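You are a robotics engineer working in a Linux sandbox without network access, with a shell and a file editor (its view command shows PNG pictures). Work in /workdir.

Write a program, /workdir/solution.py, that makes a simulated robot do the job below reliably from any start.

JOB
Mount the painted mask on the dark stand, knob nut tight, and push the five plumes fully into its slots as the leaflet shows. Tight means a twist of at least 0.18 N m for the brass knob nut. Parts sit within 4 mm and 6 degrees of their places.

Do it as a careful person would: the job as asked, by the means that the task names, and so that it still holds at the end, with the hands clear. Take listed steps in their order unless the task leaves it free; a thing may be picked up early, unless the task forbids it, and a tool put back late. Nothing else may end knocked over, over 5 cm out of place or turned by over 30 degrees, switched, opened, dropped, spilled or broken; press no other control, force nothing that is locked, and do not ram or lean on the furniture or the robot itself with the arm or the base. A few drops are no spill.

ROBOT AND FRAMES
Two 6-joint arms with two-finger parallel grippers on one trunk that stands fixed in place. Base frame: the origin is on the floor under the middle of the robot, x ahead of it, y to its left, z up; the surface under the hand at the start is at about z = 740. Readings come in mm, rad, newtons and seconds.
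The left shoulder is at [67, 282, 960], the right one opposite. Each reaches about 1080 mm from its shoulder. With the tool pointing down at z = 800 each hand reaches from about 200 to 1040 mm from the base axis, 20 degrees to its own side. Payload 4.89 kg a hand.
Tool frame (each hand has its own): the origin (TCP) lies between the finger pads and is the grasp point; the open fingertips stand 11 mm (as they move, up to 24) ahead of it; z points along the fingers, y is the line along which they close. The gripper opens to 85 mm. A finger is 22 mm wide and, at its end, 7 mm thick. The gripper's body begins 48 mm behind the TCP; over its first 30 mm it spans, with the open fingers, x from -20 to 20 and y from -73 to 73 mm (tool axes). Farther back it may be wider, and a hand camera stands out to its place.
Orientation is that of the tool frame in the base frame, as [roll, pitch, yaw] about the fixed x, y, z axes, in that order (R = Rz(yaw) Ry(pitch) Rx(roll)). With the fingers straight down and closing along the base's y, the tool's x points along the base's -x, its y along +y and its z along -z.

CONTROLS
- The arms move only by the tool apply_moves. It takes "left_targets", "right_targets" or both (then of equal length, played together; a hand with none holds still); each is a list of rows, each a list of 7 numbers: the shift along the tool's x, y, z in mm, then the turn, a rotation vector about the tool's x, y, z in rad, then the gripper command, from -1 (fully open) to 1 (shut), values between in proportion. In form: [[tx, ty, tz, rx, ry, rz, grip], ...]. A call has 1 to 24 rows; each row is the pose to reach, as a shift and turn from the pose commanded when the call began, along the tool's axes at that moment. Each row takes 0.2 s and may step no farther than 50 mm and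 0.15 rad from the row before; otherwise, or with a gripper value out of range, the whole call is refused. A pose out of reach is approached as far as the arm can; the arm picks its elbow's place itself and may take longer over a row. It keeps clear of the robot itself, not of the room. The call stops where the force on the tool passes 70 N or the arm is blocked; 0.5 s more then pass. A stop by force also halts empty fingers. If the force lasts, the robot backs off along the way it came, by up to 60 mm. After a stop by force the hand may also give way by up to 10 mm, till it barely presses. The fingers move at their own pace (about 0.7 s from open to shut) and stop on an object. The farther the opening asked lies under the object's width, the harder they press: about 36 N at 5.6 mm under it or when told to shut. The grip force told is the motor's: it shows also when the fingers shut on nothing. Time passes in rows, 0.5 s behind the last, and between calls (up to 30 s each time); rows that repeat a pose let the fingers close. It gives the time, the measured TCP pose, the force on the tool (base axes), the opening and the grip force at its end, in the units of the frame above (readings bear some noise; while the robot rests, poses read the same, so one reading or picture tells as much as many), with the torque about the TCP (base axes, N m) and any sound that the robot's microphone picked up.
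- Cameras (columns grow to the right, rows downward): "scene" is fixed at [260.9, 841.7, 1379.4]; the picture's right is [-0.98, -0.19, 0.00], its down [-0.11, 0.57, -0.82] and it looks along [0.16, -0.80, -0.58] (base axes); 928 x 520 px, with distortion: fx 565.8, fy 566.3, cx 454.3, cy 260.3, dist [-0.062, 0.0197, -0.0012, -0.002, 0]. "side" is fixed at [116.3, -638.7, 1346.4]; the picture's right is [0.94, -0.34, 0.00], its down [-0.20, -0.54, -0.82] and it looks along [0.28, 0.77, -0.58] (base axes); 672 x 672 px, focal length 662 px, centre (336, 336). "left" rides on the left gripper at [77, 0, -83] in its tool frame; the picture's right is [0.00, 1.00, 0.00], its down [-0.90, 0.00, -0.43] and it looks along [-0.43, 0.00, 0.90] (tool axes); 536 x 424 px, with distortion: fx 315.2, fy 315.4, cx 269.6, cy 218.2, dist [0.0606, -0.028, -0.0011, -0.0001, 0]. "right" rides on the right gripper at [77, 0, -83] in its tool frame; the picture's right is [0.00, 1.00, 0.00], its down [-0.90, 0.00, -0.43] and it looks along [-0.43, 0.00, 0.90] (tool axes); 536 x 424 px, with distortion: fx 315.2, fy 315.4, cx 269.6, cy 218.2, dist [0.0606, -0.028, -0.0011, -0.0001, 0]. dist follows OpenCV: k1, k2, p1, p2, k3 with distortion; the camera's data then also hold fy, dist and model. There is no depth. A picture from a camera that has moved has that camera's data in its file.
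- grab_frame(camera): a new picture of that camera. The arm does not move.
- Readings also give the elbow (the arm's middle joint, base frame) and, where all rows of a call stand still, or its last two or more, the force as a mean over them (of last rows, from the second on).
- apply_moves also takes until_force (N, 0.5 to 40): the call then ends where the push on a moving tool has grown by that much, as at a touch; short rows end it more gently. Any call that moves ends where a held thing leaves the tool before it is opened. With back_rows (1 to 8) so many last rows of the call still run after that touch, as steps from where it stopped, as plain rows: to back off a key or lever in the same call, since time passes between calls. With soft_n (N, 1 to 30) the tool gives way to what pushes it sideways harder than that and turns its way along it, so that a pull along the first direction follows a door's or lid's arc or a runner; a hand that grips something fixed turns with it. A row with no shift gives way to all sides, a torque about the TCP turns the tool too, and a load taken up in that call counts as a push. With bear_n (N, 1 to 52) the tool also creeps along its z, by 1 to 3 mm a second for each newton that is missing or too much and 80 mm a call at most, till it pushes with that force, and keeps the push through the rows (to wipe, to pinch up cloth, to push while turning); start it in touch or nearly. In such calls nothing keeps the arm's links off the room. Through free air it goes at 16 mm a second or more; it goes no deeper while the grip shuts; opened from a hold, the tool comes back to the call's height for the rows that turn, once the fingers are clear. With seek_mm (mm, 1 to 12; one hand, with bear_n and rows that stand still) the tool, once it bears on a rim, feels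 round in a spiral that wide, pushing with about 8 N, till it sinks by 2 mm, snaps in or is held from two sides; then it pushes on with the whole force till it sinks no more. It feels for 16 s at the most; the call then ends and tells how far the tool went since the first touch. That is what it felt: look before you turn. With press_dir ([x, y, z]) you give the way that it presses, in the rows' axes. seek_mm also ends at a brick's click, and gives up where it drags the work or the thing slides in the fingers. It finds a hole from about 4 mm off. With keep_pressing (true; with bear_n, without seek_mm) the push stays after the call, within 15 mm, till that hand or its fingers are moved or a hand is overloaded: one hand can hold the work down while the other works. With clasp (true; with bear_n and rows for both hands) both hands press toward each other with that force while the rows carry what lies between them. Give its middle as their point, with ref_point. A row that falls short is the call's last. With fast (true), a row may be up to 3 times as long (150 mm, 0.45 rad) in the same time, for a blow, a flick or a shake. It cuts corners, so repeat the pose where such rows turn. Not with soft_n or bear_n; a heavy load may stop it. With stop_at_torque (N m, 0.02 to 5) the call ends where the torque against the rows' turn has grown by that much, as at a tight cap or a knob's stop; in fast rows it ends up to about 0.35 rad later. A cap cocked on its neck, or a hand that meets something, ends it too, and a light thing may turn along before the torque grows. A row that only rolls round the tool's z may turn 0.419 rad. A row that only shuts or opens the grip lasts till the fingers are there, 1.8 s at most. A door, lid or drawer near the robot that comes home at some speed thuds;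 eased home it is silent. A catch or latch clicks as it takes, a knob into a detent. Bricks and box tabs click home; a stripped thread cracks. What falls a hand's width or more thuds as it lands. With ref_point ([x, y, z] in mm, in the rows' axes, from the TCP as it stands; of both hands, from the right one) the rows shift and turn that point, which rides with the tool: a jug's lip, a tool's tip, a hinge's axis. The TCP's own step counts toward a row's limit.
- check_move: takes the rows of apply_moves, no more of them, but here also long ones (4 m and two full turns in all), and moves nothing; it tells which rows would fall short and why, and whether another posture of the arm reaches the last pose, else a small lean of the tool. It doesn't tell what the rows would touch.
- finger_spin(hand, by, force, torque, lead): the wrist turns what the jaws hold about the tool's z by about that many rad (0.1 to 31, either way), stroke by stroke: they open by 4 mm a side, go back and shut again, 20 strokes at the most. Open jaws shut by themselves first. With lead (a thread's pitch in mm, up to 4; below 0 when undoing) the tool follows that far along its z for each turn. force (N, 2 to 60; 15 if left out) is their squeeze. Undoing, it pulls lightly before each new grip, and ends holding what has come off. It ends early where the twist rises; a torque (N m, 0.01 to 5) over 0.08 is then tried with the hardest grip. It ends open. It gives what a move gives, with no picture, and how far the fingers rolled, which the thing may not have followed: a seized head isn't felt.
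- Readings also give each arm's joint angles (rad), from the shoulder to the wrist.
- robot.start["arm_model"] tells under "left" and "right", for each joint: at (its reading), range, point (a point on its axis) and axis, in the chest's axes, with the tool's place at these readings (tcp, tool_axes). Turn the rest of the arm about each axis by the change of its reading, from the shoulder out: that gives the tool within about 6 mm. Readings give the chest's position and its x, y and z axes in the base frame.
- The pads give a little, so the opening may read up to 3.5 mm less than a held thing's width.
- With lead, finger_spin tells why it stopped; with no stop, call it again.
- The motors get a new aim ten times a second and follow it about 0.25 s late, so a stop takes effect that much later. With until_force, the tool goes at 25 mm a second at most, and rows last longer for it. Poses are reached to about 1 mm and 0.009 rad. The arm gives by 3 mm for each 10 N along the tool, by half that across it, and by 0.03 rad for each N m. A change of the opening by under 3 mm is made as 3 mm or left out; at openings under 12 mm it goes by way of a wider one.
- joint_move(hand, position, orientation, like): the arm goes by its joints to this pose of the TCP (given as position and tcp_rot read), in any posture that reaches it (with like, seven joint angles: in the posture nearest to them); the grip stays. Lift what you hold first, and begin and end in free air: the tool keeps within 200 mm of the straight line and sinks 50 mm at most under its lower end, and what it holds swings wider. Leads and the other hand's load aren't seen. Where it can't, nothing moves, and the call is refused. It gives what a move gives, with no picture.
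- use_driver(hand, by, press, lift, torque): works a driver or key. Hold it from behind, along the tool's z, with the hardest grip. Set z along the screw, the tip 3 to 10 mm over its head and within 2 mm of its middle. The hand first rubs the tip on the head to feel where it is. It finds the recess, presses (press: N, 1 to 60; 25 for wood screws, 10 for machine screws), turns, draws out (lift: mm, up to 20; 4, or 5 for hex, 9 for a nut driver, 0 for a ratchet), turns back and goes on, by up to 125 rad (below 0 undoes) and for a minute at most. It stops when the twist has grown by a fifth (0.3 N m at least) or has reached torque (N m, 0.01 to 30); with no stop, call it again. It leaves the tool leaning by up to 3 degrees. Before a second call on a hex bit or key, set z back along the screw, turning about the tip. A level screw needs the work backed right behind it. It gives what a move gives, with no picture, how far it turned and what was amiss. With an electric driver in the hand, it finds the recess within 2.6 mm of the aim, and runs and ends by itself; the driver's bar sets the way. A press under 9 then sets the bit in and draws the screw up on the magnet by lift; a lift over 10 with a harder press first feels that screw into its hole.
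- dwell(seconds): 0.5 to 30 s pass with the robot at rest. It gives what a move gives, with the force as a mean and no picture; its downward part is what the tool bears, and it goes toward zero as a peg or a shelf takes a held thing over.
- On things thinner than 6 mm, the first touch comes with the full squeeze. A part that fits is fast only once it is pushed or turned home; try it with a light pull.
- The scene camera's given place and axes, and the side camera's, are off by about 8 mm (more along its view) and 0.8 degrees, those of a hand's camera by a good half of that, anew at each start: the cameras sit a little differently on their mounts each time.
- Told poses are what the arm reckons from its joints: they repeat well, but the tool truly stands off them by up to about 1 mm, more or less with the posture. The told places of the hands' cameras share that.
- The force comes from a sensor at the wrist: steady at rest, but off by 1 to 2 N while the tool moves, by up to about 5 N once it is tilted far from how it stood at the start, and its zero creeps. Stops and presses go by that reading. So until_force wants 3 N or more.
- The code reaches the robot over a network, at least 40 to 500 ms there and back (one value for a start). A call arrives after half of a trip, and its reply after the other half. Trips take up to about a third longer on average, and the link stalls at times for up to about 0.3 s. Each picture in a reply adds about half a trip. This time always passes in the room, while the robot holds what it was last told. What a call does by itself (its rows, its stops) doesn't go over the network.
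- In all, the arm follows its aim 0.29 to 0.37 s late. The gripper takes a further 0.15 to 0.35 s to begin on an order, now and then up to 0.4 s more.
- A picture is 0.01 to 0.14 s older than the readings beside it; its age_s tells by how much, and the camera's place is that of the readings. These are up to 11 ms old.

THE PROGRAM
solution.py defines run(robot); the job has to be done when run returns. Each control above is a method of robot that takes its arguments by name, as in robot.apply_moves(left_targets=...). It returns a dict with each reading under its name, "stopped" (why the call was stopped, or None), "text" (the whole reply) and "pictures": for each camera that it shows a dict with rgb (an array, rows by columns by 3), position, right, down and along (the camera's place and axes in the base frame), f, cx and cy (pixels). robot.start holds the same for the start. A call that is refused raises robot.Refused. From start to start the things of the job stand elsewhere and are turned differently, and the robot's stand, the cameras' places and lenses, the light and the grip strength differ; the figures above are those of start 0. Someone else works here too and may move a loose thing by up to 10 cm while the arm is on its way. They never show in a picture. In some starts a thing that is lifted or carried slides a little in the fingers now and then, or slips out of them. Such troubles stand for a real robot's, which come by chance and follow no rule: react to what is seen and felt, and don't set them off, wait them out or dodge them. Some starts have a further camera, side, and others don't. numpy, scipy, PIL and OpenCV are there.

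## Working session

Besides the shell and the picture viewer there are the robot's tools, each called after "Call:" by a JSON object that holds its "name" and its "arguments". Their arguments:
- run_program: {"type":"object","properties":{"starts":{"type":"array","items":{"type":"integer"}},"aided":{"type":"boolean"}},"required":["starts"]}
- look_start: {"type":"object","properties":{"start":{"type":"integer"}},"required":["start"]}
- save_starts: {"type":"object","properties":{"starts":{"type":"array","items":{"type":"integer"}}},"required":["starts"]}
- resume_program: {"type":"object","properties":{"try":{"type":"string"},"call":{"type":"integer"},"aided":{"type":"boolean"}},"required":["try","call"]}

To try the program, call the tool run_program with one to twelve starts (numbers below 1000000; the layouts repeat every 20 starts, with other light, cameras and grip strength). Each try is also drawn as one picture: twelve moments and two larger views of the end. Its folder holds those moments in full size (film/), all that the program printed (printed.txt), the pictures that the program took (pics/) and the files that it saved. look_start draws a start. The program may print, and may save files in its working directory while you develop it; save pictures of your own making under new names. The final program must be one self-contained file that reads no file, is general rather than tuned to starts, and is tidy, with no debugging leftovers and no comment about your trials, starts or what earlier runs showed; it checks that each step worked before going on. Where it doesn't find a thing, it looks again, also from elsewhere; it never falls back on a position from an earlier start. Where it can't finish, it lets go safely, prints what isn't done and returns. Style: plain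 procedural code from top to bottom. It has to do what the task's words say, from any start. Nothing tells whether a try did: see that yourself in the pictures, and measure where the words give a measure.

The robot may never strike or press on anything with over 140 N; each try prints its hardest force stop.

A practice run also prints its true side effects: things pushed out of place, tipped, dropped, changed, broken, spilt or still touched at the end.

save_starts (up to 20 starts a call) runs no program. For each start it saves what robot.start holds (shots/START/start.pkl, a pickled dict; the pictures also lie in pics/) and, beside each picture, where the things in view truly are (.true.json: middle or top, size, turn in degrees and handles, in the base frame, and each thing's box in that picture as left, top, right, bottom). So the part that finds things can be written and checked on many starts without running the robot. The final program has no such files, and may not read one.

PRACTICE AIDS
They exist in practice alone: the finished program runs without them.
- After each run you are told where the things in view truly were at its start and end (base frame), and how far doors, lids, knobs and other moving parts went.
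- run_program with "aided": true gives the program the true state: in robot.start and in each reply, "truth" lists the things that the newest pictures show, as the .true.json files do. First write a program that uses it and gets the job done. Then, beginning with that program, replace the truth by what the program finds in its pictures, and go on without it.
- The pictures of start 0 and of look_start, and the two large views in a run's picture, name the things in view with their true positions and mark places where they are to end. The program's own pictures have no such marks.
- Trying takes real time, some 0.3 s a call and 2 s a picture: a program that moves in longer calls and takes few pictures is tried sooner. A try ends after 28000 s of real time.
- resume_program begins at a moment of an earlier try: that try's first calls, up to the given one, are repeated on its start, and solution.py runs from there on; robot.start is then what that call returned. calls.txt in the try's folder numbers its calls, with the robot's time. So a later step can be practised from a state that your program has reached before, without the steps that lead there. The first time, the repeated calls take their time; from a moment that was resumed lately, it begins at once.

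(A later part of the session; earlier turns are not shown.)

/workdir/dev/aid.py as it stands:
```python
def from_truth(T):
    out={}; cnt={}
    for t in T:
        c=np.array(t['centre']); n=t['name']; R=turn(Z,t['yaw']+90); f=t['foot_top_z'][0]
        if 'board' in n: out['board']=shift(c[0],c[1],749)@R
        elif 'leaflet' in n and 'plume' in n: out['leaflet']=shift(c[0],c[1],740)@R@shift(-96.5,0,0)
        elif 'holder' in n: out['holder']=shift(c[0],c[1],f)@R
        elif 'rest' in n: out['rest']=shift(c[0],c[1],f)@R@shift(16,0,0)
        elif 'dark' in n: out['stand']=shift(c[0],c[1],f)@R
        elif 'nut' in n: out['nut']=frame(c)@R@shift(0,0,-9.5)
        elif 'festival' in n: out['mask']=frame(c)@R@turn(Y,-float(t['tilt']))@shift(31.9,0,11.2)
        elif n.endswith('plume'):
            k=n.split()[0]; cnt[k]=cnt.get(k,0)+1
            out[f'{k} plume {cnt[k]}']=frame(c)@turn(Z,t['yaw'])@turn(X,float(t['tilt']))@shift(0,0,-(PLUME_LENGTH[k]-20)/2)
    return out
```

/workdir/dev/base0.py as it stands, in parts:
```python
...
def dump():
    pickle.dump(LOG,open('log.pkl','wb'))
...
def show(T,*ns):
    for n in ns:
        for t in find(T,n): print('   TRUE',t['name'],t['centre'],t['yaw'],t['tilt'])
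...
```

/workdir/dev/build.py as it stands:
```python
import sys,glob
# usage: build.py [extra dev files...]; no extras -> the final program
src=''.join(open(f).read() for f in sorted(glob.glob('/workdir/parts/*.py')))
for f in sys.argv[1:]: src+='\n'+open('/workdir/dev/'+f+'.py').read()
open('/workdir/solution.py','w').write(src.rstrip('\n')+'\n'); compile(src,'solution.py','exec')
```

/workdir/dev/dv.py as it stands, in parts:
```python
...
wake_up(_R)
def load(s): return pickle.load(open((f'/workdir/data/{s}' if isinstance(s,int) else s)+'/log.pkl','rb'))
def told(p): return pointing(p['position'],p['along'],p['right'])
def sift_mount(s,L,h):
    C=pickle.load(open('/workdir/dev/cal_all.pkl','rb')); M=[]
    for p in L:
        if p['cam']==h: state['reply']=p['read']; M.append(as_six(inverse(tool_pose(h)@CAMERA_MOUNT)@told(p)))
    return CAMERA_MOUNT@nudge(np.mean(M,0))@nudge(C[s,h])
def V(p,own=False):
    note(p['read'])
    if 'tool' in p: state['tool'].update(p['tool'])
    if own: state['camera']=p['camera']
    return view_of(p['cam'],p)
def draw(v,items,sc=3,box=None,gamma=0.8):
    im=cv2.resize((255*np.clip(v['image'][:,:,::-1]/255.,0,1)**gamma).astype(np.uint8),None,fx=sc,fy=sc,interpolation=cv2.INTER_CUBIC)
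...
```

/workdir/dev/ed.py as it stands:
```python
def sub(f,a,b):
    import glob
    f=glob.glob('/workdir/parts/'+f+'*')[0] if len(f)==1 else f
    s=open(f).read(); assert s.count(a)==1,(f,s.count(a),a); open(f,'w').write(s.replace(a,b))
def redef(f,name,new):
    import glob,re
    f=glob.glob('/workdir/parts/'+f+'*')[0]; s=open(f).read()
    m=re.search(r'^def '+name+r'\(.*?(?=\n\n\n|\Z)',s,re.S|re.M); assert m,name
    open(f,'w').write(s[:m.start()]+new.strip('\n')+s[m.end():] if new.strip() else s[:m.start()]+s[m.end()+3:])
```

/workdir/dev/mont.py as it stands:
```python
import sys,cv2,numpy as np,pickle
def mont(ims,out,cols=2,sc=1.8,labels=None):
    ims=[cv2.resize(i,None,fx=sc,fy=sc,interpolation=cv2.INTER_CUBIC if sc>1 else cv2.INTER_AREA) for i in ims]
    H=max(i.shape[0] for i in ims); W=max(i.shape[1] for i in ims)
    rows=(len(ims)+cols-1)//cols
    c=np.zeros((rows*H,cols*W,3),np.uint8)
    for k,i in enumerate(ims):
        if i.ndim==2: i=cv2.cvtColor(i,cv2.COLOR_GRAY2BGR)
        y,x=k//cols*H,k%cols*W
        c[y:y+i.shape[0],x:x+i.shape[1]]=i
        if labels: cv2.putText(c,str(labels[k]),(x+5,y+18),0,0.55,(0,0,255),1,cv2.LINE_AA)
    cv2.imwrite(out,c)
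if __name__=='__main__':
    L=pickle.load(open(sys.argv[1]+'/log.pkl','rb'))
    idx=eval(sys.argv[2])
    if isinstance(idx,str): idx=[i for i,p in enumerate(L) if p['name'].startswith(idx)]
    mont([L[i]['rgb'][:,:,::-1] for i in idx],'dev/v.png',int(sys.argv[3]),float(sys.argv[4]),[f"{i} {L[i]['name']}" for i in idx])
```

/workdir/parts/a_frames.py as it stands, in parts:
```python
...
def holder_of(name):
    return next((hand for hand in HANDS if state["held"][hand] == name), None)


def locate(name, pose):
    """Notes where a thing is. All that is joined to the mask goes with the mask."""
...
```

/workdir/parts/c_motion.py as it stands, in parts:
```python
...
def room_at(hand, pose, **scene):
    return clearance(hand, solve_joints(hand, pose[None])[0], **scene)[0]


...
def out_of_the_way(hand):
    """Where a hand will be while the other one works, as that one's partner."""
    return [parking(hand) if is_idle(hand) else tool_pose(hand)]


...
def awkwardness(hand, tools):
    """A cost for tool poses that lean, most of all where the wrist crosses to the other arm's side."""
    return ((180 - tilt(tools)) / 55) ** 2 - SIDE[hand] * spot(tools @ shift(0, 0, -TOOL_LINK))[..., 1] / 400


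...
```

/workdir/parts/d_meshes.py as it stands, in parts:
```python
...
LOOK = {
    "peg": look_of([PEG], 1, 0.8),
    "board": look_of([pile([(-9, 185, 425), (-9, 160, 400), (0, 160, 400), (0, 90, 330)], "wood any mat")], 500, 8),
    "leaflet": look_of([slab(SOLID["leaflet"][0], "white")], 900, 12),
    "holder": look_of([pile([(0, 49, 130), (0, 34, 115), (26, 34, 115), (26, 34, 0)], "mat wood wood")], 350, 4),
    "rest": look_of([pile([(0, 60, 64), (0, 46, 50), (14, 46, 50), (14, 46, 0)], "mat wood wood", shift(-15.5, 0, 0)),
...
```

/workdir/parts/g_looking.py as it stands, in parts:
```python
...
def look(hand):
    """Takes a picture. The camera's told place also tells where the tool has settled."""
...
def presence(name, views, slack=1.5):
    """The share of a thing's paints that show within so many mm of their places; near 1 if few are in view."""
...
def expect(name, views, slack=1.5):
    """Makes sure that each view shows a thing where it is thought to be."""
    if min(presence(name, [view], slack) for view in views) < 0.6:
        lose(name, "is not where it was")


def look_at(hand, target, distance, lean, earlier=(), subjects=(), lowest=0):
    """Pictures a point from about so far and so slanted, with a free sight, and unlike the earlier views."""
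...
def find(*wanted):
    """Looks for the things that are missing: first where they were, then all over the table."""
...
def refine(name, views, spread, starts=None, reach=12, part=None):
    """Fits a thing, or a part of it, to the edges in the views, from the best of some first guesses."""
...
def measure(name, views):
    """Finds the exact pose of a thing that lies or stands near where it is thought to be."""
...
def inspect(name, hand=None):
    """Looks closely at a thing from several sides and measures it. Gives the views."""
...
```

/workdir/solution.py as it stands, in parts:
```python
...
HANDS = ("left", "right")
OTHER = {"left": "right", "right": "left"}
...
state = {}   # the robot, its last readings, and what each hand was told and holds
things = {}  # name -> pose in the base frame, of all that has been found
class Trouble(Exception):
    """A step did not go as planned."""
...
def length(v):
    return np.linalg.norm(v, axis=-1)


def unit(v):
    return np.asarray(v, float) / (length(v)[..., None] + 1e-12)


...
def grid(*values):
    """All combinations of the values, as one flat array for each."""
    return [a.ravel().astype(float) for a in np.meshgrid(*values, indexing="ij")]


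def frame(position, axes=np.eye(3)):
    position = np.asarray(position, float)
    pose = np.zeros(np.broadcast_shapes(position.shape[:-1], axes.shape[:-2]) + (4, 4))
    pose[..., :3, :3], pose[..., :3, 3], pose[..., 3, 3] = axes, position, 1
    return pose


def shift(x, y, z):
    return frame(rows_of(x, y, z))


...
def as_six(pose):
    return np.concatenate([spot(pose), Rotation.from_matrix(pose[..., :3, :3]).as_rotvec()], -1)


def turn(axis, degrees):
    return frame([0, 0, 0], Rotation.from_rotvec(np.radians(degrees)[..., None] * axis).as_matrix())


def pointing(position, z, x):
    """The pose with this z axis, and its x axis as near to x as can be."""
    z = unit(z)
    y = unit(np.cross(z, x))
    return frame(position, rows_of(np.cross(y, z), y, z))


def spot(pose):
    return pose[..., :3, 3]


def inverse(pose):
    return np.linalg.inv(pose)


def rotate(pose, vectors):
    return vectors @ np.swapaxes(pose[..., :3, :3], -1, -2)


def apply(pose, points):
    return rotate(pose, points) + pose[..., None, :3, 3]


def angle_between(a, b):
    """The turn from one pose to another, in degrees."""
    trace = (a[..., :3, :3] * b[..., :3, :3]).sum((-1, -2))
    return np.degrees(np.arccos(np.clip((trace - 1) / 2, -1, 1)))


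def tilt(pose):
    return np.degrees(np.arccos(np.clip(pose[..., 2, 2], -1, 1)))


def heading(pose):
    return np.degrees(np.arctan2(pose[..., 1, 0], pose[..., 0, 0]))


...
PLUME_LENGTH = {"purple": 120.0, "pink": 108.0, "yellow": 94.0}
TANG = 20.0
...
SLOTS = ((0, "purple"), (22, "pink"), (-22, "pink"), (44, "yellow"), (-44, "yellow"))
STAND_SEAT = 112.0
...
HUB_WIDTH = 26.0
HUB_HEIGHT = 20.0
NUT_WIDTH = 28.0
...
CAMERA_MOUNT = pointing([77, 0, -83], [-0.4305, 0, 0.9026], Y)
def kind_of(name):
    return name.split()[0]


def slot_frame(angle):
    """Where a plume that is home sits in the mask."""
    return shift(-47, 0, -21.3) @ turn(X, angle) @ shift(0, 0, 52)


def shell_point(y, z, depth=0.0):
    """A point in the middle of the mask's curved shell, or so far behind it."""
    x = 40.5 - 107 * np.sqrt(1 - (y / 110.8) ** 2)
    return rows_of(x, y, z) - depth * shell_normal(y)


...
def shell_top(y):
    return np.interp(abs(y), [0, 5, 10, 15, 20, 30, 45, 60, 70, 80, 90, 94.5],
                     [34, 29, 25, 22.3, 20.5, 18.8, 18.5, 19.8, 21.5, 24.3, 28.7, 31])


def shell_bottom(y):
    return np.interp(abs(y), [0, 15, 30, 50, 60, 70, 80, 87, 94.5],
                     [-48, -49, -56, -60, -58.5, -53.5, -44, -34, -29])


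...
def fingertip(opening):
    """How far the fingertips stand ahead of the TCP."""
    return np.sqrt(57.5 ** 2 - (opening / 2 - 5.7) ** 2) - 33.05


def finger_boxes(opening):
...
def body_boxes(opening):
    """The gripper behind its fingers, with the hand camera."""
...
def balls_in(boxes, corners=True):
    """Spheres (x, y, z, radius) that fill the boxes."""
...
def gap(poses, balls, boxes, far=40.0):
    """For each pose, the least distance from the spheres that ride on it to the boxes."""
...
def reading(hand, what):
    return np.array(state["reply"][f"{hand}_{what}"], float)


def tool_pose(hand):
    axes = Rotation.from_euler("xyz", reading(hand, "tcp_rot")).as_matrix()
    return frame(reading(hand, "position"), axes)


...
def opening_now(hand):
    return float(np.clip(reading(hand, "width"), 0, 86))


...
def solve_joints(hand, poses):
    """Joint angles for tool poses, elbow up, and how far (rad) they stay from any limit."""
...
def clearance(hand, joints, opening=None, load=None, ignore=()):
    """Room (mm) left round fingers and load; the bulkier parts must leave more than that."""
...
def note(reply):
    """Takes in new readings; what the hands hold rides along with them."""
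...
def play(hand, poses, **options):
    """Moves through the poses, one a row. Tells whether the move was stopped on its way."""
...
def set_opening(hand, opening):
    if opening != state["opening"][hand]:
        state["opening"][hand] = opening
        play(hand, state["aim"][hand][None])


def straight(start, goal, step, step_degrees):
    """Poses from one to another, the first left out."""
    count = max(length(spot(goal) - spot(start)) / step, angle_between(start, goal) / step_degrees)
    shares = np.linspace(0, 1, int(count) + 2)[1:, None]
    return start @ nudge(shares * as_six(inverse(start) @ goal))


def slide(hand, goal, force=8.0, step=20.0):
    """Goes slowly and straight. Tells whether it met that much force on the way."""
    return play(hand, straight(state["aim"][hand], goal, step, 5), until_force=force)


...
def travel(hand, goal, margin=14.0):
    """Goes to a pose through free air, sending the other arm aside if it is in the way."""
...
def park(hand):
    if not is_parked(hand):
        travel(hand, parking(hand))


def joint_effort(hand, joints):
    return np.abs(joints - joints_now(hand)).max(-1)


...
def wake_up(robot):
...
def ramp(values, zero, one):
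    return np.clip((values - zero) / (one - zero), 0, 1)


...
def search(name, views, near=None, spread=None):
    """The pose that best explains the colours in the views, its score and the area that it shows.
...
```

```bash
cd /workdir && cat > parts/h_handling.py <<'E'
# ---------------------------------------------------------------- ways to hold the things

HOVER = 50.0


def grips_at(point, closing, toward, width, leans, depths, cost=0.0, skews=(0,), rooms=(14, 7), final=False):
    """Tool poses that close on a point of a thing, its fingertips so deep past that point.

    A skewed grip turns the thing as the pads settle on it. Only a final grip can put it in its place.
    """
    lean, depth, skew, room, flip = grid(leans, depths, skews, rooms, [0, 180])
    square = pointing(point, toward, np.cross(closing, toward)) @ turn(Y, lean) @ turn(Z, flip)
    back = shift(0, 0, depth - fingertip(width))
    cost = cost + abs(lean) / 60 + (max(depths) - depth) / 4 + abs(skew) / 20 + (max(rooms) - room) / 12
    return {"pose": square @ turn(X, skew) @ back, "settled": square @ back, "width": width + 0 * room,
            "opening": width + room, "cost": cost, "final": final & (abs(lean) < 55)}


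def plume_grips(colour):
    grips = [grips_at([0, 0, PLUME_LENGTH[colour] - 55], Y, -Z, 2.6, [0, 12, -12, 25, -25], [0], rooms=[24], final=True)]
    skews = (0, 15, -15, 30, -30)
    for side in (1, -1):
        grips += [grips_at([0, 0, 6], X, side * Y, 14.2, [0, 20, -20], [4.2, 2, 0], 0, skews),
                  grips_at([0, 0, 6], Y, side * X, 11.8, [0, 20, -20], [5, 2, -1], 0.5, skews),
                  grips_at([0, 0, -13], X, side * Y, 7.1, [0], [4], 3)]
    return grips


def mask_grips():
    grips = [grips_at([0, 0, 10], Y, -Z, HUB_WIDTH, np.arange(-15, 200, 15), [7, 2], rooms=[22, 10], final=True)]
    for toward, z in ((-Z, 7), (Z, 0)):
        grips.append(grips_at([-30, 0, z], Y, toward, 22, [0, 20, -20, 40, -40], [8], 2))
    for y in (-80, -65, -50, -35, 35, 50, 65, 80):
        normal = shell_point(y, 0, 1) - shell_point(y, 0)
        for toward, z in ((-Z, shell_top(y)), (Z, shell_bottom(y))):
            grips.append(grips_at(shell_point(y, z), normal, toward, 2.6, [0, 25, -25, 50, -50], [20], 3, rooms=[20]))
    return grips


def all_of(grips):
    return {key: np.concatenate([some[key] for some in grips]) for key in grips[0]}


ROUND = turn(Z, np.arange(0, 360, 30))[:, :3, 1]
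GRIPS = {
    "mask": all_of(mask_grips()),
    "nut": all_of([grips_at([0, 0, 9], way, -Z, NUT_WIDTH, np.arange(-157.5, 181, 22.5), [5.5, 1], rooms=[18, 8], final=True)
                   for way in ROUND[:6]]),
    **{colour: all_of(plume_grips(colour)) for colour in PLUME_LENGTH},
}


def reach_costs(hand, tools, openings, cost, **scene):
    """Adds what it takes to get to tool poses from behind; infinite where there is no way in."""
    cost = np.where(tilt(tools) > 80, cost + awkwardness(hand, tools), np.inf)
    cost += state["random"].random(len(cost)) * state["setbacks"]
    scene.setdefault("partner", out_of_the_way(OTHER[hand]))
    for back, margin in ((0, 1.2), (16, 1.2), (HOVER, 6)):
        joints, spare = solve_joints(hand, tools @ shift(0, 0, -back))
        cost[spare < 0.1] = np.inf
        for opening in np.unique(openings[np.isfinite(cost)]):
            some = np.flatnonzero(np.isfinite(cost) & (openings == opening))
            cost[some[clearance(hand, joints[some], opening, **scene) < margin]] = np.inf
    return cost + 0.1 * abs(joints[:, 5]) + ramp(spare, 0.4, 0.1)


def taking_costs(hand, name, **scene):
    grips = GRIPS[kind_of(name)]
    return reach_costs(hand, things[name] @ grips["pose"], grips["opening"], grips["cost"], **scene)


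def placing_costs(name, goals):
    """For each hand and grip: what it takes to get from there to one of the goals, by hand-overs if need be."""
    grips, direct = GRIPS[kind_of(name)], {}
    for hand in HANDS:
        direct[hand] = np.min([reach_costs(hand, goal @ grips["settled"], grips["opening"],
                                           np.where(grips["final"], grips["cost"], np.inf),
                                           ignore=[name], partner=[]) for goal in goals], 0)
    best = {hand: direct[hand].min() for hand in HANDS}
    return {hand: np.minimum(direct[hand], min(best[OTHER[hand]] + 5, best[hand] + 10)) for hand in HANDS}, direct


# ---------------------------------------------------------------- taking and passing on

def rise_by(hand, height, force=12.0):
    return slide(hand, shift(0, 0, height) @ state["aim"][hand], force)


def back_off(hand, distance=HOVER):
    return slide(hand, state["aim"][hand] @ shift(0, 0, -distance), 15)


def let_go(hand, opening):
    state["held"][hand] = None
    set_opening(hand, opening)


def take(hand, name, grip, views):
    """Closes a hand on a thing, after a last look at it from just before the grip."""
    grips = {key: values[grip] for key, values in GRIPS[kind_of(name)].items()}
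    set_opening(hand, grips["opening"])
    travel(hand, things[name] @ grips["pose"] @ shift(0, 0, -HOVER))
    views = views + [look(hand)]
    refine(name, views, [1.2, 1.2, 1.2, 0.015, 0.015, 0.015], reach=8)
    expect(name, views[-1:])
    goal = things[name] @ grips["pose"]
    slide(hand, goal @ shift(0, 0, 6 - HOVER))
    if slide(hand, goal, 6) and length(spot(tool_pose(hand) - goal)) > 2:
        back_off(hand)
        raise Trouble(f"the fingers met something on their way to the {name}")
    set_opening(hand, 0)
    if "nothing" in (state["reply"]["stopped"] or "") or abs(opening_now(hand) + 1 - grips["width"]) > 4:
        set_opening(hand, grips["opening"])
        back_off(hand)
        raise Trouble(f"the fingers did not close on the {name} as planned")
    giver = holder_of(name)
    if giver:
        let_go(giver, GRIPS[kind_of(name)]["width"][state["grip"][giver]] + 18)
    state["held"][hand], state["in hand"][hand], state["grip"][hand] = name, inverse(grips["settled"]), grip
    if giver:
        back_off(giver)


def check_load(name, views):
    """Measures how a held thing has slid between the pads, and makes sure that it is still there."""
    closing = abs(state["in hand"][holder_of(name)][1, :3])
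    spread = np.r_[3 - 2 * closing, 0.02 + 0.08 * closing] * ([1, 1, 1, 1, 1, 0.05] if name == "nut" else 1)
    pose = things[name]
    fit = refine(name, views, spread, reach=14)
    if fit < 0.3 or presence(name, views) < (0.7 if name == "mask" else 0.9):
        refine(name, views, spread, [things[name], search(name, views, pose, 3 * spread)[0]])
    expect(name, views, 3)


def pick_up(name, onward):
    """Lifts a loose thing with the hand and grip that suit its way onward."""
    for _ in range(4):
        views = inspect(name)
        costs = {hand: taking_costs(hand, name) + onward[hand] for hand in HANDS}
        hand = min(HANDS, key=lambda hand: costs[hand].min())
        if np.isfinite(costs[hand].min()):
            take(hand, name, costs[hand].argmin(), views if hand == views[0]["hand"] else [])
            if rise_by(hand, 45):
                raise Trouble(f"the {name} is caught on something")
            check_load(name, [look(hand)])
            return
        make_room(name)
    raise Trouble(f"the fingers find no room round the {name}")


def meeting_place(giver, name, grip):
    """A pose in the air over the board where the other hand can take a held thing with that grip, or None."""
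    taker, grips, random = OTHER[giver], GRIPS[kind_of(name)], state["random"]
    spots = apply(things["board"], random.uniform([-60, -330, 110], [110, 60, 330], (4000, 3)))
    places = frame(spots, Rotation.random(4000, random).as_matrix())
    giving, taking = places @ inverse(state["in hand"][giver]), places @ grips["pose"][grip]
    hovering = taking @ shift(0, 0, -HOVER)
    cost = spots[:, 2] / 150 + 2 * ramp(length((spots - spot(things["stand"]))[:, :2]), 190, 90)
    for hand, tools in ((giver, giving), (taker, taking), (taker, hovering)):
        joints, spare = solve_joints(hand, tools)
        cost += np.where(spare > 0.25, awkwardness(hand, tools) + 0.15 * joint_effort(hand, joints), np.inf) / (1 + (hand == taker))
    for k in np.argsort(cost)[:min(60, np.isfinite(cost).sum())]:
        if (room_at(giver, giving[k], partner=[]) > 20
                and room_at(giver, giving[k] @ shift(0, 0, -HOVER), opening=50, ignore=[name], partner=[taking[k]]) > 15
                and room_at(taker, hovering[k], opening=grips["opening"][grip], ignore=[name], partner=[giving[k]]) > 15
                and room_at(taker, taking[k], opening=grips["opening"][grip], ignore=[name], partner=[giving[k]]) > 2):
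            return giving[k]
    return None


def hand_over(name, onward):
    """Passes a held thing to the other hand."""
    giver = holder_of(name)
    taker, grips, opening = OTHER[giver], GRIPS[kind_of(name)], opening_now(giver)
    giving_hand = [one for wide in (opening, opening + 20) for one in finger_boxes(wide) + body_boxes(wide)]
    costs = grips["cost"] + onward[taker] + state["random"].random(len(grips["cost"])) * state["setbacks"]
    for grip in np.argsort(costs)[:200]:
        tool = state["in hand"][giver] @ grips["pose"][grip]
        balls = balls_in(finger_boxes(grips["opening"][grip]) + finger_boxes(grips["width"][grip]))
        place = None
        if tilt(tool) > 65 and gap(tool[None], balls, giving_hand)[0] > 2:
            place = meeting_place(giver, name, grip)
        if place is not None:
            travel(giver, place)
            check_load(name, [look(giver)])
            take(taker, name, grip, [])
            check_load(name, [look(hand) for hand in HANDS])
            return
    raise Trouble(f"the {name} cannot be passed to the other hand")


def fetch(name, goals):
    """Gets a thing into a hand in such a way that it can be put at one of the goals. Gives the hand."""
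    onward, direct = placing_costs(name, goals)
    if not holder_of(name):
        pick_up(name, onward)
    for _ in range(4):
        hand = holder_of(name)
        if np.isfinite(direct[hand][state["grip"][hand]]):
            return hand
        hand_over(name, onward)
    raise Trouble(f"no grip suits the place of the {name}")


# ---------------------------------------------------------------- pressing with shut fingers

def fingertip_poses(points, leans):
    """Tool poses that put the shut fingertips just over one of the points, and the index of that point."""
    index, lean, bearing, roll = grid(range(len(points)), leans, range(0, 360, 30), range(0, 360, 90))
    tips = frame(points[index.astype(int)] + Z * (2 + 11 * np.sin(np.radians(lean)))[:, None])
    tools = tips @ turn(Z, bearing) @ turn(Y, 180 - lean) @ turn(Z, roll) @ shift(0, 0, -fingertip(0))
    return tools, index.astype(int)


def touch_down(hand, tool, name):
    """Brings the shut fingertips down on a thing."""
    set_opening(hand, 0)
    travel(hand, tool @ shift(0, 0, -HOVER))
    expect(name, [look(hand)], 3)
    if slide(hand, shift(0, 0, 3) @ tool, 5) or not rise_by(hand, -16, 4):
        back_off(hand)
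        raise Trouble(f"the fingertips did not meet the {name} where they should")


def make_room(name):
    raise Trouble("no room")


def steady(hand, partner):
    """Holds the stand down by its foot, out of the way of the partner's poses."""
    points = apply(things["stand"], 47 * ROUND + 17 * Z)
    tools, index = fingertip_poses(points, [25, 40, 55])
    inward = (tools[:, :3, 2] * unit(spot(things["stand"]) - points[index]))[:, :2].sum(1)
    cost = np.where(inward > 0.75 * length(tools[:, :2, 2]), -2 * inward, np.inf)
    cost = reach_costs(hand, tools, 0 * index, cost, partner=partner)
    for best in np.argsort(cost)[:min(40, np.isfinite(cost).sum())]:
        if room_at(hand, tools[best], opening=0, ignore=["stand", "board"], partner=partner) > 10:
            touch_down(hand, tools[best], "stand")
            state["pressing"] = hand
            down = (-state["aim"][hand][2, :3]).tolist()
            play(hand, np.array([state["aim"][hand]] * 8), bear_n=22, press_dir=down, keep_pressing=True)
            return
    raise Trouble("no hand can hold the stand down")


def stop_pressing():
    hand, state["pressing"] = state["pressing"], None
    if hand:
        state["aim"][hand] = tool_pose(hand)
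        play(hand, straight(tool_pose(hand), shift(0, 0, 8) @ tool_pose(hand), 4, 5))
        back_off(hand)


E
cat > parts/i_steps.py <<'E'
# ---------------------------------------------------------------- the steps of the leaflet

NUT_SEAT = shift(0, 0, HUB_HEIGHT)
TIGHT = 0.3


def mask_seat():
    """Of the four ways that the mask fits the square peg, the one that faces the robot best."""
    seats = things["stand"] @ shift(0, 0, STAND_SEAT) @ turn(Z, np.arange(4) * 90)
    return seats[angle_between(seats, things["board"]).argmin()]


def offset(name, goal):
    """Where a thing is, as seen from its goal."""
    return spot(inverse(goal) @ things[name])


def carry_to(name, pose, force):
    """Moves a held thing straight to a pose. Tells whether it met that much force."""
    hand = holder_of(name)
    return slide(hand, pose @ inverse(state["in hand"][hand]), force)


def line_up(name, base, homes, height):
    """Brings a thing so high over one of its homes on the base, as the other hand's camera sees both."""
    hand = fetch(name, things[base] @ homes)
    other = OTHER[hand]
    set_opening(other, 85)
    inspect(base, other)
    tools = things[base] @ homes @ inverse(state["in hand"][hand])
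    costs = reach_costs(hand, tools, np.full(len(tools), opening_now(hand)), 0, ignore=[name])
    if not np.isfinite(costs.min()):
        raise Trouble(f"the {hand} hand cannot bring the {name} to its place")
    home = homes[costs.argmin()]
    travel(hand, things[base] @ home @ shift(0, 0, height + 25) @ inverse(state["in hand"][hand]))
    view = look(hand)
    expect(base, [view], 4)
    check_load(name, [view])
    if carry_to(name, things[base] @ home @ shift(0, 0, height), 5):
        rise_by(hand, 30)
        raise Trouble(f"the {name} met something over its place")
    views = []
    for _ in range(2):
        views.append(look_at(other, spot(things[base] @ home @ shift(0, 0, height - 10)), 150, 62, views, [name, base]))
    measure(base, views)
    expect(base, views)
    check_load(name, views)
    carry_to(name, things[base] @ home @ shift(0, 0, height - 3), 5)
    return hand, things[base] @ home


def press(name, goal, force, rows, **options):
    """Pushes a held thing along the goal's axis with a force, while it goes through rows of small turns."""
    hand = holder_of(name)
    aim = state["aim"][hand] = tool_pose(hand)
    pivot = frame(spot(things[name]), goal[:3, :3])
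    along = rotate(inverse(aim), -goal[:3, 2])
    play(hand, pivot @ rows @ inverse(pivot) @ aim, bear_n=force, press_dir=along.tolist(), **options)


def pull_out(name, goal, height, why):
    carry_to(name, frame(height * goal[:3, 2]) @ things[name], 25)
    raise Trouble(f"the {name} {why}")


STILL = turn(Z, np.zeros(10))
WIGGLE = turn(Z, 6 * np.sin(np.linspace(0, 2 * np.pi, 20)))


def mount_mask():
    if not holder_of("mask"):
        inspect("stand")
    hand, seat = line_up("mask", "stand", (inverse(things["stand"]) @ mask_seat())[None], 44)
    carry_to("mask", seat @ shift(0, 0, -4), 10)
    if offset("mask", seat)[2] > 1.2:
        press("mask", seat, 12, WIGGLE)
    if offset("mask", seat)[2] > 1.2:
        pull_out("mask", seat, 60, "does not go down the peg")
    let_go(hand, 48)
    back_off(hand)
    set_opening(hand, 85)
    inspect("mask", hand)
    if length(offset("mask", seat)) > 3 or angle_between(things["mask"], seat) > 7:
        raise Trouble("the mask does not sit on the stand")
    state["joined"]["stand"] = inverse(things["mask"]) @ things["stand"]


def screw_nut_on():
    hand, seat = line_up("nut", "mask", NUT_SEAT @ turn(Z, np.arange(0, 360, 30)), 24)
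    carry_to("nut", seat, 4)
    if offset("nut", seat)[2] > 9.5:
        press("nut", seat, 8, STILL, seek_mm=3)
    if offset("nut", seat)[2] > 9.5:
        pull_out("nut", seat, 30, "does not go onto the stud")
    steady(OTHER[hand], tool_pose(hand) @ turn(Z, np.array([-55, 0, 55])))
    state["held"][hand] = None
    for _ in range(6):
        note(state["robot"].finger_spin(hand=hand, by=30, force=15, torque=TIGHT, lead=1))
        if "twist" in (state["reply"]["stopped"] or ""):
            break
    state["aim"][hand] = tool_pose(hand)
    let_go(hand, 46)
    back_off(hand)
    stop_pressing()
    state["joined"]["nut"] = NUT_SEAT
    locate("mask", things["mask"])


def push_plume_in(angle, colour):
    loose = [name for name in PLUMES if kind_of(name) == colour and name not in state["joined"]]
    find(*loose)
    name = min(loose, key=lambda name: (not holder_of(name), -angle * things[name][1, 3]))
    hand, home = line_up(name, "mask", slot_frame(angle) @ turn(Z, np.array([0, 180])), TANG + 12)
    steady(OTHER[hand], [tool_pose(hand), home @ inverse(state["in hand"][hand])])
    carry_to(name, home @ shift(0, 0, -2), 8)
    press(name, home, 20, STILL)
    if offset(name, home)[2] > 1.5:
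        pull_out(name, home, 40, "does not go into its slot")
    let_go(hand, 26)
    back_off(hand, 70)
    stop_pressing()
    state["joined"][name] = slot_frame(angle)
    locate("mask", things["mask"])


def carry_out(step, *details):
    """Tries a step again and again, with a fresh look after each trouble. Tells whether it got done."""
    for state["setbacks"] in range(6):
        try:
            if state["setbacks"]:
                stop_pressing()
                for hand in HANDS:
                    park(hand)
            find()
            step(*details)
            return True
        except Trouble as trouble:
            print(f"Trouble: {trouble}.")
    return False


def run(robot):
    wake_up(robot)
    for step in [(mount_mask,), (screw_nut_on,)] + [(push_plume_in, *slot) for slot in SLOTS]:
        if not carry_out(*step):
            return
    for hand in HANDS:
        park(hand)
E
cat > dev/hook.py <<'E'

# ======== practice logging (not part of the final program)
import builtins as _b, pickle as _pk, time as _t, traceback as _tb, copy as _cp, os as _os
_LOG=[]; _SNAP={}
def log(*a):
    a=[np.round(x,2).tolist() if isinstance(x,(np.ndarray,float,np.floating)) else x for x in a]
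    with open('out.txt','a') as f: _b.print('%4.0f c%d'%(state.get('reply',{}).get('time',0),_Spy.calls),*a,file=f)
def print(*a): log('!!!',*a); _b.print('c%d'%_Spy.calls,*a)
def pz(T): return '(%.1f %.1f %.1f h%.1f t%.1f)'%(*spot(T),heading(T),tilt(T)) if T is not None else None
def dz(A,B): return '[%.1f %.1f %.1f r %.1f %.1f %.1f]'%tuple(as_six(inverse(A)@B)*[1,1,1,57.3,57.3,57.3])
def _snap(): return _cp.deepcopy(({k:v for k,v in state.items() if k not in('robot','reply')},things))
class _Spy:
    calls=0; name=''; truth=None
    def __init__(s,r): s.r=r; s.start=r.start; s.Refused=r.Refused
    def __getattr__(s,n):
        def f(**k):
            r=getattr(s.r,n)(**k); _Spy.calls+=1
            if n=='grab_frame':
                c=k['camera']; p=dict(r['pictures'][c]); p['rgb']=cv2.imencode('.png',np.asarray(p['rgb']))[1]
                p.update(cam=c,name=_Spy.name,truth=r.get('truth'),call=_Spy.calls,snap=_snap(),read={a:b for a,b in state['reply'].items() if a not in('pictures','text','arm_model','truth')}); _LOG.append(p); _Spy.truth=r.get('truth')
            elif n!='check_move':
                ex=[l[:150] for l in r['text'].split('\n') if not l.startswith(('left_','right_','chest','time','left joints','right joints','stopped','stops so'))]
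                h=k.get('hand') or ('left' if 'left_targets' in k else 'right')
                if r['stopped'] or ex or 'bear_n' in k: log('     *',n[:6],h,*['%s=%s'%(a,b) for a,b in k.items() if 'targets' not in a and a not in('press_dir','hand')],r[h+'_position'],'F',r[h+'_wrist_force'],'w',r[h+'_width'],(r['stopped'] or '').replace('the force on the tool changed by as much as was asked','touch').split('; the commanded')[0],ex or '')
            return r
        return f
def _wrap(name,pre=None,post=None):
    g=globals(); f=g[name]
    def w(*a,**k):
        c=pre(*a,**k) if pre else None
        r=f(*a,**k)
        if post: post(r,c,*a,**k)
        return r
    g[name]=w
def _co(step,*d): _SNAP[_Spy.calls]=_snap(); log('=====',getattr(step,'__name__',step),d)
_wrap('carry_out',_co)
_wrap('look',None,lambda r,c,h:r.update(idx=len(_LOG)-1))
_ix=lambda vs:','.join(v['hand'][0]+str(v['idx']) for v in vs)
_wrap('measure',lambda n,v:things[n],lambda r,c,n,v:log('  measure',n,_ix(v),pz(things[n]),dz(c,things[n]),'f%.2f p%.2f'%(r,min(presence(n,[w]) for w in v))))
_wrap('refine',None,lambda r,c,*a,**k:setattr(_Spy,'fit',r))
_wrap('check_load',lambda n,v:things[n],lambda r,c,n,v:log('  load',n,_ix(v),dz(c,things[n]),'f%.2f p%.2f'%(_Spy.fit,presence(n,v))))
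_wrap('take',lambda h,n,g,v:things[n],lambda r,c,h,n,g,v:log(' took',h,n,'grip',g,'cost %.1f'%GRIPS[kind_of(n)]['cost'][g],'w',opening_now(h),reading(h,'gripper_force'),'F',reading(h,'wrist_force'),'tool',pz(tool_pose(h)),dz(c,tool_pose(h)@state['in hand'][h]),'f%.2f'%_Spy.fit))
_wrap('search',None,lambda r,c,n,v,near=None,spread=None:near is None and log('  search',n,pz(r[0]),'q%.2f'%(r[1]/(r[2]+1e-9)),'a%.0f'%r[2]))
_wrap('fit_mount',None,lambda r,c,v:log('  mount',_ix(v),dz(CAMERA_MOUNT,r[0]),r[1]))
_wrap('lose',lambda n,w:log('  lose',n,w,pz(things.get(n)),'pic',len(_LOG)-1))
_wrap('offset',None,lambda r,c,n,g:log('  offset',n,dz(g,things[n])))
_wrap('touch_down',None,lambda r,c,h,t,n:log(' touched',h,n,pz(tool_pose(h)),'dz %.1f'%(tool_pose(h)-t)[2,3]))
_run=run
def run(robot):
    t0=_t.time()
    try: _run(_Spy(robot))
    except Exception:
        log(_tb.format_exc()); _b.print('CRASH',_tb.format_exc()[-300:])
    finally:
        log('END real %.0f cpu %.0f pictures %d'%(_t.time()-t0,_t.process_time(),len(_LOG))); _pk.dump(_LOG,open('log.pkl','wb')); _pk.dump(_SNAP,open('snap.pkl','wb'))
E
python3 - <<'E'
exec(open('/workdir/dev/ed.py').read())
sub('dev/dv.py',"def load(s): return pickle.load(open((f'/workdir/data/{s}' if isinstance(s,int) else s)+'/log.pkl','rb'))","""def load(s):
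    L=pickle.load(open((f'/workdir/data/{s}' if isinstance(s,int) else s if '/' in s else glob.glob('/workdir/runs/'+s.replace('_','_start'))[0])+'/log.pkl','rb'))
    for p in L:
        if p['rgb'].ndim<3: p['rgb']=cv2.imdecode(p['rgb'],1)
    return L
def restore(p):
    import copy
    s,t=copy.deepcopy(p['snap']); state.update(s); state['reply']=p['read']; things.clear(); things.update(t)
def W(p):
    restore(p)
    class R:
        def grab_frame(camera): return {'pictures':{camera:p}}
    state['robot']=R; return look(p['cam'])""")
E
python3 dev/build.py hook; wc -l solution.py; df -h . | tail -1
```

```text
1729 solution.py
/dev/vda        252G  2.4G   79G   3% /
```

Call:
{"name": "run_program", "arguments": {"starts": [12], "aided": true}}

```text
start 12: the program ran to its end; ended at 957 s after 358 calls; force stops 0; side effects: none; picture: runs/011_start12/film.png
truly, at the start (base frame, mm): dark mask stand middle [534.0, 168.0, 821.0], turned -89.0 degrees; painted festival mask middle [495.0, 403.0, 818.0], turned -89.0 degrees; yellow plume middle [415.0, 217.0, 754.0], turned -23.0 degrees; pink plume middle [438.0, 117.0, 753.0], turned -136.0 degrees; purple plume middle [366.0, 128.0, 753.0], turned -148.0 degrees; pink plume middle [472.0, -341.0, 744.0], turned 3.0 degrees; yellow plume middle [385.0, 5.0, 754.0], turned -17.0 degrees; brass knob nut middle [350.0, 353.0, 758.0], turned -111.0 degrees; pale mask rest middle [511.0, 403.0, 801.0], turned -89.0 degrees; plume holder middle [491.0, -87.0, 762.0], turned -89.0 degrees; plume project board middle [499.0, 168.0, 744.0], turned -89.0 degrees; plume leaflet middle [834.0, 94.0, 873.0], turned -94.0 degrees
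truly, at the end (base frame, mm): dark mask stand middle [536.0, 170.0, 821.0], turned -90.0 degrees; painted festival mask middle [504.0, 170.0, 850.0], turned -90.0 degrees; yellow plume middle [417.0, 217.0, 754.0], turned -23.0 degrees; pink plume middle [440.0, 118.0, 753.0], turned -136.0 degrees; purple plume middle [489.0, 170.0, 944.0], turned -89.0 degrees; pink plume middle [472.0, -341.0, 744.0], turned 3.0 degrees; yellow plume middle [387.0, 6.0, 754.0], turned -17.0 degrees; brass knob nut middle [536.0, 170.0, 890.0], turned -140.0 degrees; plume project board middle [501.0, 169.0, 744.0], turned -89.0 degrees; plume holder middle [493.0, -86.0, 762.0], turned -89.0 degrees; blue gem packet middle [420.0, -595.0, 748.0], turned -84.0 degrees; purple ribbon reel middle [515.0, -600.0, 748.0], turned -90.0 degrees; pale mask rest middle [512.0, 404.0, 801.0], turned -89.0 degrees; plume leaflet middle [834.0, 94.0, 873.0], turned -94.0 degrees
c151 Trouble: the right arm fell short of its aim.
c183 Trouble: the purple plume is not where it was.
c198 Trouble: the purple plume is not where it was.
c205 Trouble: the stand is not where it was.
c229 Trouble: the purple plume is not where it was.
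c312 Trouble: the left arm fell short of its aim.
c314 Trouble: the right arm fell short of its aim.
c324 Trouble: no room.
c335 Trouble: no room.
c346 Trouble: no room.
c358 Trouble: no room.
```

```bash
cd /workdir && cut -c1-230 runs/011_start12/out.txt | grep -v "search" | head -120
```

```text
   0 c0 ===== mount_mask ()
  10 c9   mount l1,l2,l3 [-2.6 0.8 -10.8 r -0.0 -0.1 -0.4] 0.47
  18 c17   mount r5,r6,r7 [-3.1 -0.4 -1.6 r -0.1 0.1 0.0] 0.45
  70 c42   measure stand l16,l17,l18 (533.9 167.8 749.5 h90.5 t0.1) [-0.2 -0.1 0.5 r -0.0 0.1 49.5] f0.43 p0.98
  85 c52   measure mask l19,l20,l21 (527.3 402.8 830.1 h0.6 t1.3) [-0.1 -0.5 3.5 r 1.9 0.2 0.5] f0.37 p0.72
 102 c61  took left mask grip 8 cost 0.0 w 26.0 19.9 F [0.2, 0.3, 0.1] tool (526.7 403.3 857.0 h-179.5 t178.5) [0.1 0.3 -0.1 r -0.1 -0.1 -0.1] f0.37
 104 c63   load mask l23 [-0.1 0.1 0.3 r 0.4 0.5 0.1] f0.35 p0.80
 116 c69   measure stand r24,r25,r26 (533.5 168.1 748.7 h90.2 t0.1) [0.3 0.4 -0.8 r 0.1 -0.0 -0.3] f0.47 p0.98
 128 c75   load mask l27 [-0.0 0.0 0.1 r 0.1 -0.0 -0.0] f0.36 p0.79
 145 c83   measure stand r28,r29 (533.6 168.1 748.3 h88.8 t0.2) [-0.1 -0.2 -0.4 r -0.1 0.1 -1.4] f0.53 p0.96
 145 c83   load mask r28,r29 [-0.2 0.3 -1.2 r -0.3 -0.3 -0.2] f0.35 p0.90
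 147 c85      * apply_ left until_force=10 [534.0, 168.2, 888.6] F [0.0, -0.3, 0.9] w 26.0 stopped in row 3 (left hand): touch 
 150 c85   offset mask [0.1 -0.1 0.6 r -0.1 0.1 0.2]
 150 c85   offset mask [0.1 -0.1 0.6 r -0.1 0.1 0.2]
 166 c96   measure mask l30,l31,l32 (534.1 168.2 862.5 h0.3 t2.4) [0.3 -0.1 1.6 r 0.8 -2.4 1.3] f0.42 p0.80
 166 c96   offset mask [0.4 -0.2 2.2 r 0.6 -2.3 1.5]
 166 c96 ===== screw_nut_on ()
 192 c101   measure nut l33,l34 (350.4 353.3 749.4 h0.0 t1.4) [-9.4 1.2 5.2 r 82.9 9.7 132.9] f0.43 p1.00
 204 c107  took left nut grip 56 cost 0.0 w 28.0 20.8 F [0.0, 0.5, -0.4] tool (350.5 353.1 777.2 h179.9 t178.5) [-0.0 0.5 0.5 r 0.2 -0.1 -0.1] f0.43
 207 c109   load nut l36 [-0.3 -0.1 -1.0 r -0.6 4.6 0.0] f0.47 p1.00
 217 c115   measure mask r37,r38,r39 (533.7 168.3 861.6 h0.5 t2.3) [-0.4 0.1 -0.8 r -0.1 0.1 0.1] f0.38 p0.75
 227 c119   load nut l40 [0.8 -0.0 -0.5 r -0.0 -5.3 -0.0] f0.51 p1.00
 249 c128   measure mask r41,r42 (534.0 168.3 861.5 h0.5 t2.3) [0.3 -0.1 -0.2 r -0.0 -0.0 0.0] f0.38 p0.89
 249 c128   load nut r41,r42 [-1.1 -0.1 -0.2 r 0.3 2.1 -0.0] f0.36 p0.99
 251 c130      * apply_ left until_force=4 [532.5, 168.1, 915.8] F [-0.1, 0.6, -0.5] w 28.0 stopped in row 2 (left hand): touch 
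 253 c130   offset nut [0.5 0.3 5.3 r -0.2 0.1 0.3]
 253 c130   offset nut [0.5 0.3 5.3 r -0.2 0.1 0.3]
 269 c137      * apply_ right until_force=4 [563.5, 112.7, 788.6] F [0.9, -0.4, 0.9] w 0.0 stopped in row 1 (right hand): touch 
 270 c137  touched right stand (563.5 112.7 788.6 h-149.8 t139.9) dz -3.5
 270 c138      * apply_ right bear_n=22 keep_pressing=True [563.6, 112.5, 788.3] F [-7.5, -6.3, 22.4] w 0.0  
 272 c139      * finger left by=30 force=15 torque=0.3 lead=1 [532.7, 168.8, 917.2] F [0.2, 0.7, -1.0] w 42.4  ['fingers rolled: 18.151', 'strokes: 7']
 339 c140      * finger left by=30 force=15 torque=0.3 lead=1 [532.5, 169.6, 916.0] F [0.3, 0.9, -0.5] w 42.4  ['fingers rolled: 15.708', 'strokes: 6']
 404 c141      * finger left by=30 force=15 torque=0.3 lead=1 [533.8, 168.7, 915.7] F [0.4, 0.3, -0.5] w 42.4 it turns too hard, or the strokes slip, at about 0.27 N m ['fingers rolled: 6.912', 'strokes: 7']
 469 c142      * finger left by=30 force=15 torque=0.3 lead=1 [533.3, 169.8, 915.8] F [0.2, 1.2, -0.9] w 42.4 it turns too hard, or the strokes slip, at about 0.29 N m ['fingers rolled: 2.356', 'strokes: 4']
 499 c143      * finger left by=30 force=15 torque=0.3 lead=1 [533.8, 169.6, 915.9] F [0.5, 1.1, -0.8] w 42.4 the twist at the wrist rose to the torque asked for ['fingers rolled: 3.176', 'strokes: 4']
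 537 c147 ===== push_plume_in (0, 'purple')
 543 c151 !!! Trouble: the right arm fell short of its aim.
 562 c161   measure purple plume l45,l46 (394.4 86.4 755.8 h-147.6 t93.0) [-2.1 1.3 0.5 r 2.1 0.0 -15.8] f0.56 p0.98
 581 c170  took right purple plume grip 375 cost 0.0 w 12.8 20.6 F [0.5, -0.3, 0.3] tool (389.3 92.0 775.3 h122.1 t177.4) [1.1 -0.4 0.6 r -0.5 -0.2 -0.0] f0.60
 584 c172   load purple plume r48 [0.2 2.3 2.1 r 9.4 -0.4 0.3] f0.42 p0.98
 592 c176   load purple plume r49 [-0.2 0.8 0.9 r 5.1 0.2 0.9] f0.40 p0.98
 608 c183   lose purple plume is not where it was (588.0 -112.6 875.8 h177.2 t57.2) pic 50
 608 c183 !!! Trouble: the purple plume is not where it was.
 638 c198   lose purple plume is not where it was (649.4 -144.6 770.4 h-148.2 t104.7) pic 54
 638 c198 !!! Trouble: the purple plume is not where it was.
 653 c205   lose stand is not where it was (533.5 167.8 747.3 h88.9 t0.3) pic 56
 653 c205 !!! Trouble: the stand is not where it was.
 689 c225   measure purple plume r63,r64 (683.4 -173.1 803.6 h-175.8 t110.3) [31.6 -1.8 7.4 r -7.1 -54.1 12.8] f0.24 p0.92
 689 c226      * apply_ right [654.8, -151.5, 864.4] F [0.3, 0.3, 0.6] w 28.0  ['heard: thud']
 700 c229   lose purple plume is not where it was (682.4 -172.7 804.7 h-176.5 t110.9) pic 65
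 700 c229 !!! Trouble: the purple plume is not where it was.
 734 c247   measure purple plume r69,r70 (682.7 -152.9 749.7 h32.5 t90.0) [-0.1 0.5 1.9 r -0.2 -0.2 -12.4] f0.50 p1.00
 754 c256  took right purple plume grip 111 cost 1.4 w 12.8 20.6 F [0.9, 0.0, -0.2] tool (684.0 -154.3 773.0 h-57.5 t160.6) [0.2 -0.3 0.2 r -0.6 -0.1 0.1] f0.49
 757 c258   load purple plume r72 [0.1 0.5 1.0 r 0.4 0.0 -0.1] f0.45 p0.99
 763 c262   load purple plume r73 [-0.2 2.8 2.9 r 0.8 -0.0 -0.2] f0.45 p1.00
 782 c272  took left purple plume grip 2 cost 0.2 w 2.0 15.0 F [1.1, 0.5, -2.6] tool (573.8 -60.6 918.7 h172.7 t129.5) [-0.4 -3.9 -0.7 r -0.5 -0.0 -0.3] f0.46
 782 c274   load purple plume l75,r76 [0.1 -0.1 -2.8 r -0.0 0.3 0.3] f0.49 p1.00
 803 c285   measure mask r77,r78,r79 (535.7 169.5 860.8 h0.3 t0.3) [-0.4 0.9 1.1 r 0.1 -1.0 -1.0] f0.34 p0.61
 810 c289   load purple plume l80 [1.1 0.1 -0.5 r 0.0 -0.2 -0.1] f0.52 p1.00
 827 c297   measure mask r81,r82 (535.5 169.7 861.0 h0.3 t0.2) [-0.2 0.2 0.1 r -0.1 -0.1 -0.0] f0.36 p0.88
 827 c297   load purple plume r81,r82 [-0.1 0.1 0.1 r 0.0 -0.2 -0.4] f0.47 p1.00
 837 c304      * apply_ right until_force=4 [567.4, 120.2, 792.9] F [1.9, 0.0, 1.0] w 0.0 stopped in row 1 (right hand): touch 
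 838 c304  touched right stand (567.4 120.2 792.9 h-29.8 t140.0) dz 1.9
 838 c305      * apply_ right bear_n=22 keep_pressing=True [567.5, 120.1, 792.5] F [-4.3, -3.3, 21.9] w 0.0  
 843 c307      * apply_ left bear_n=20 [488.9, 173.7, 983.8] F [-1.2, 1.6, 18.6] w 2.0  
 846 c307   offset purple plume [-0.2 -0.3 -1.3 r -0.3 0.0 0.2]
 856 c311 ===== push_plume_in (22, 'pink')
 858 c312 !!! Trouble: the left arm fell short of its aim.
 863 c314 !!! Trouble: the right arm fell short of its aim.
 883 c324   measure pink plume 1 l84,l85 (470.2 86.6 755.9 h-135.9 t92.9) [-2.6 -1.0 0.1 r -1.3 -0.0 -9.4] f0.60 p0.99
 883 c324 !!! Trouble: no room.
 906 c335   measure pink plume 1 l86,l87 (470.2 86.8 755.9 h-135.9 t92.9) [-0.1 0.1 0.1 r -0.0 0.0 -0.0] f0.58 p0.99
 906 c335 !!! Trouble: no room.
 929 c346   measure pink plume 1 l88,l89 (470.0 86.3 755.7 h43.6 t92.9) [0.5 -0.2 -0.2 r 0.5 0.0 -176.3] f0.58 p0.99
 929 c346 !!! Trouble: no room.
 957 c358   measure pink plume 1 l90,l91 (470.2 86.7 756.1 h44.1 t92.9) [0.4 -0.4 0.1 r -0.1 -0.3 -3.5] f0.58 p1.00
 957 c358 !!! Trouble: no room.
 957 c358 END real 1032 cpu 100 pictures 92
```

```bash
cd /workdir && cat > dev/show.py <<'E'
# show.py RUN "idx" names cols scale [box r]  : overlays things as known at the NEXT picture (green) and at this one (red)
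from dv import *
L=load(sys.argv[1]); idx=eval(sys.argv[2]); keys=sys.argv[3].split(','); sc=float(sys.argv[5]); ims=[]
for i in idx:
    v=W(L[i]); ns=[n for n in things if any(k in n for k in keys if k)]
    box=None
    if len(sys.argv)>6 and ns: r=float(sys.argv[6]); box=(apply(things[ns[0]],LOOK[kind_of(ns[0])]['skin']).mean(0),(r,r))
    ims.append(draw(v,[(n,things[n],(0,0,255)) for n in ns],sc,box))
mont(ims,'dev/v.png',int(sys.argv[4]),1,[f"{i} {L[i]['cam']} c{L[i]['call']}" for i in idx])
E
export OMP_NUM_THREADS=1 OPENBLAS_NUM_THREADS=1; python3 dev/show.py 011_12 "[48,49,50,54,56,63,74,79,84]" purple,stand 3 1; sed -n '149,152p;310,315p' runs/011_start12/calls.txt
```

```text
149 540.6 s apply_moves
150 540.8 s grab_frame
151 542.6 s apply_moves
152 543.9 s apply_moves
310 852.6 s apply_moves
311 855.5 s apply_moves
312 858.4 s apply_moves
313 861.3 s apply_moves
314 863.1 s apply_moves
315 866.6 s apply_moves
```

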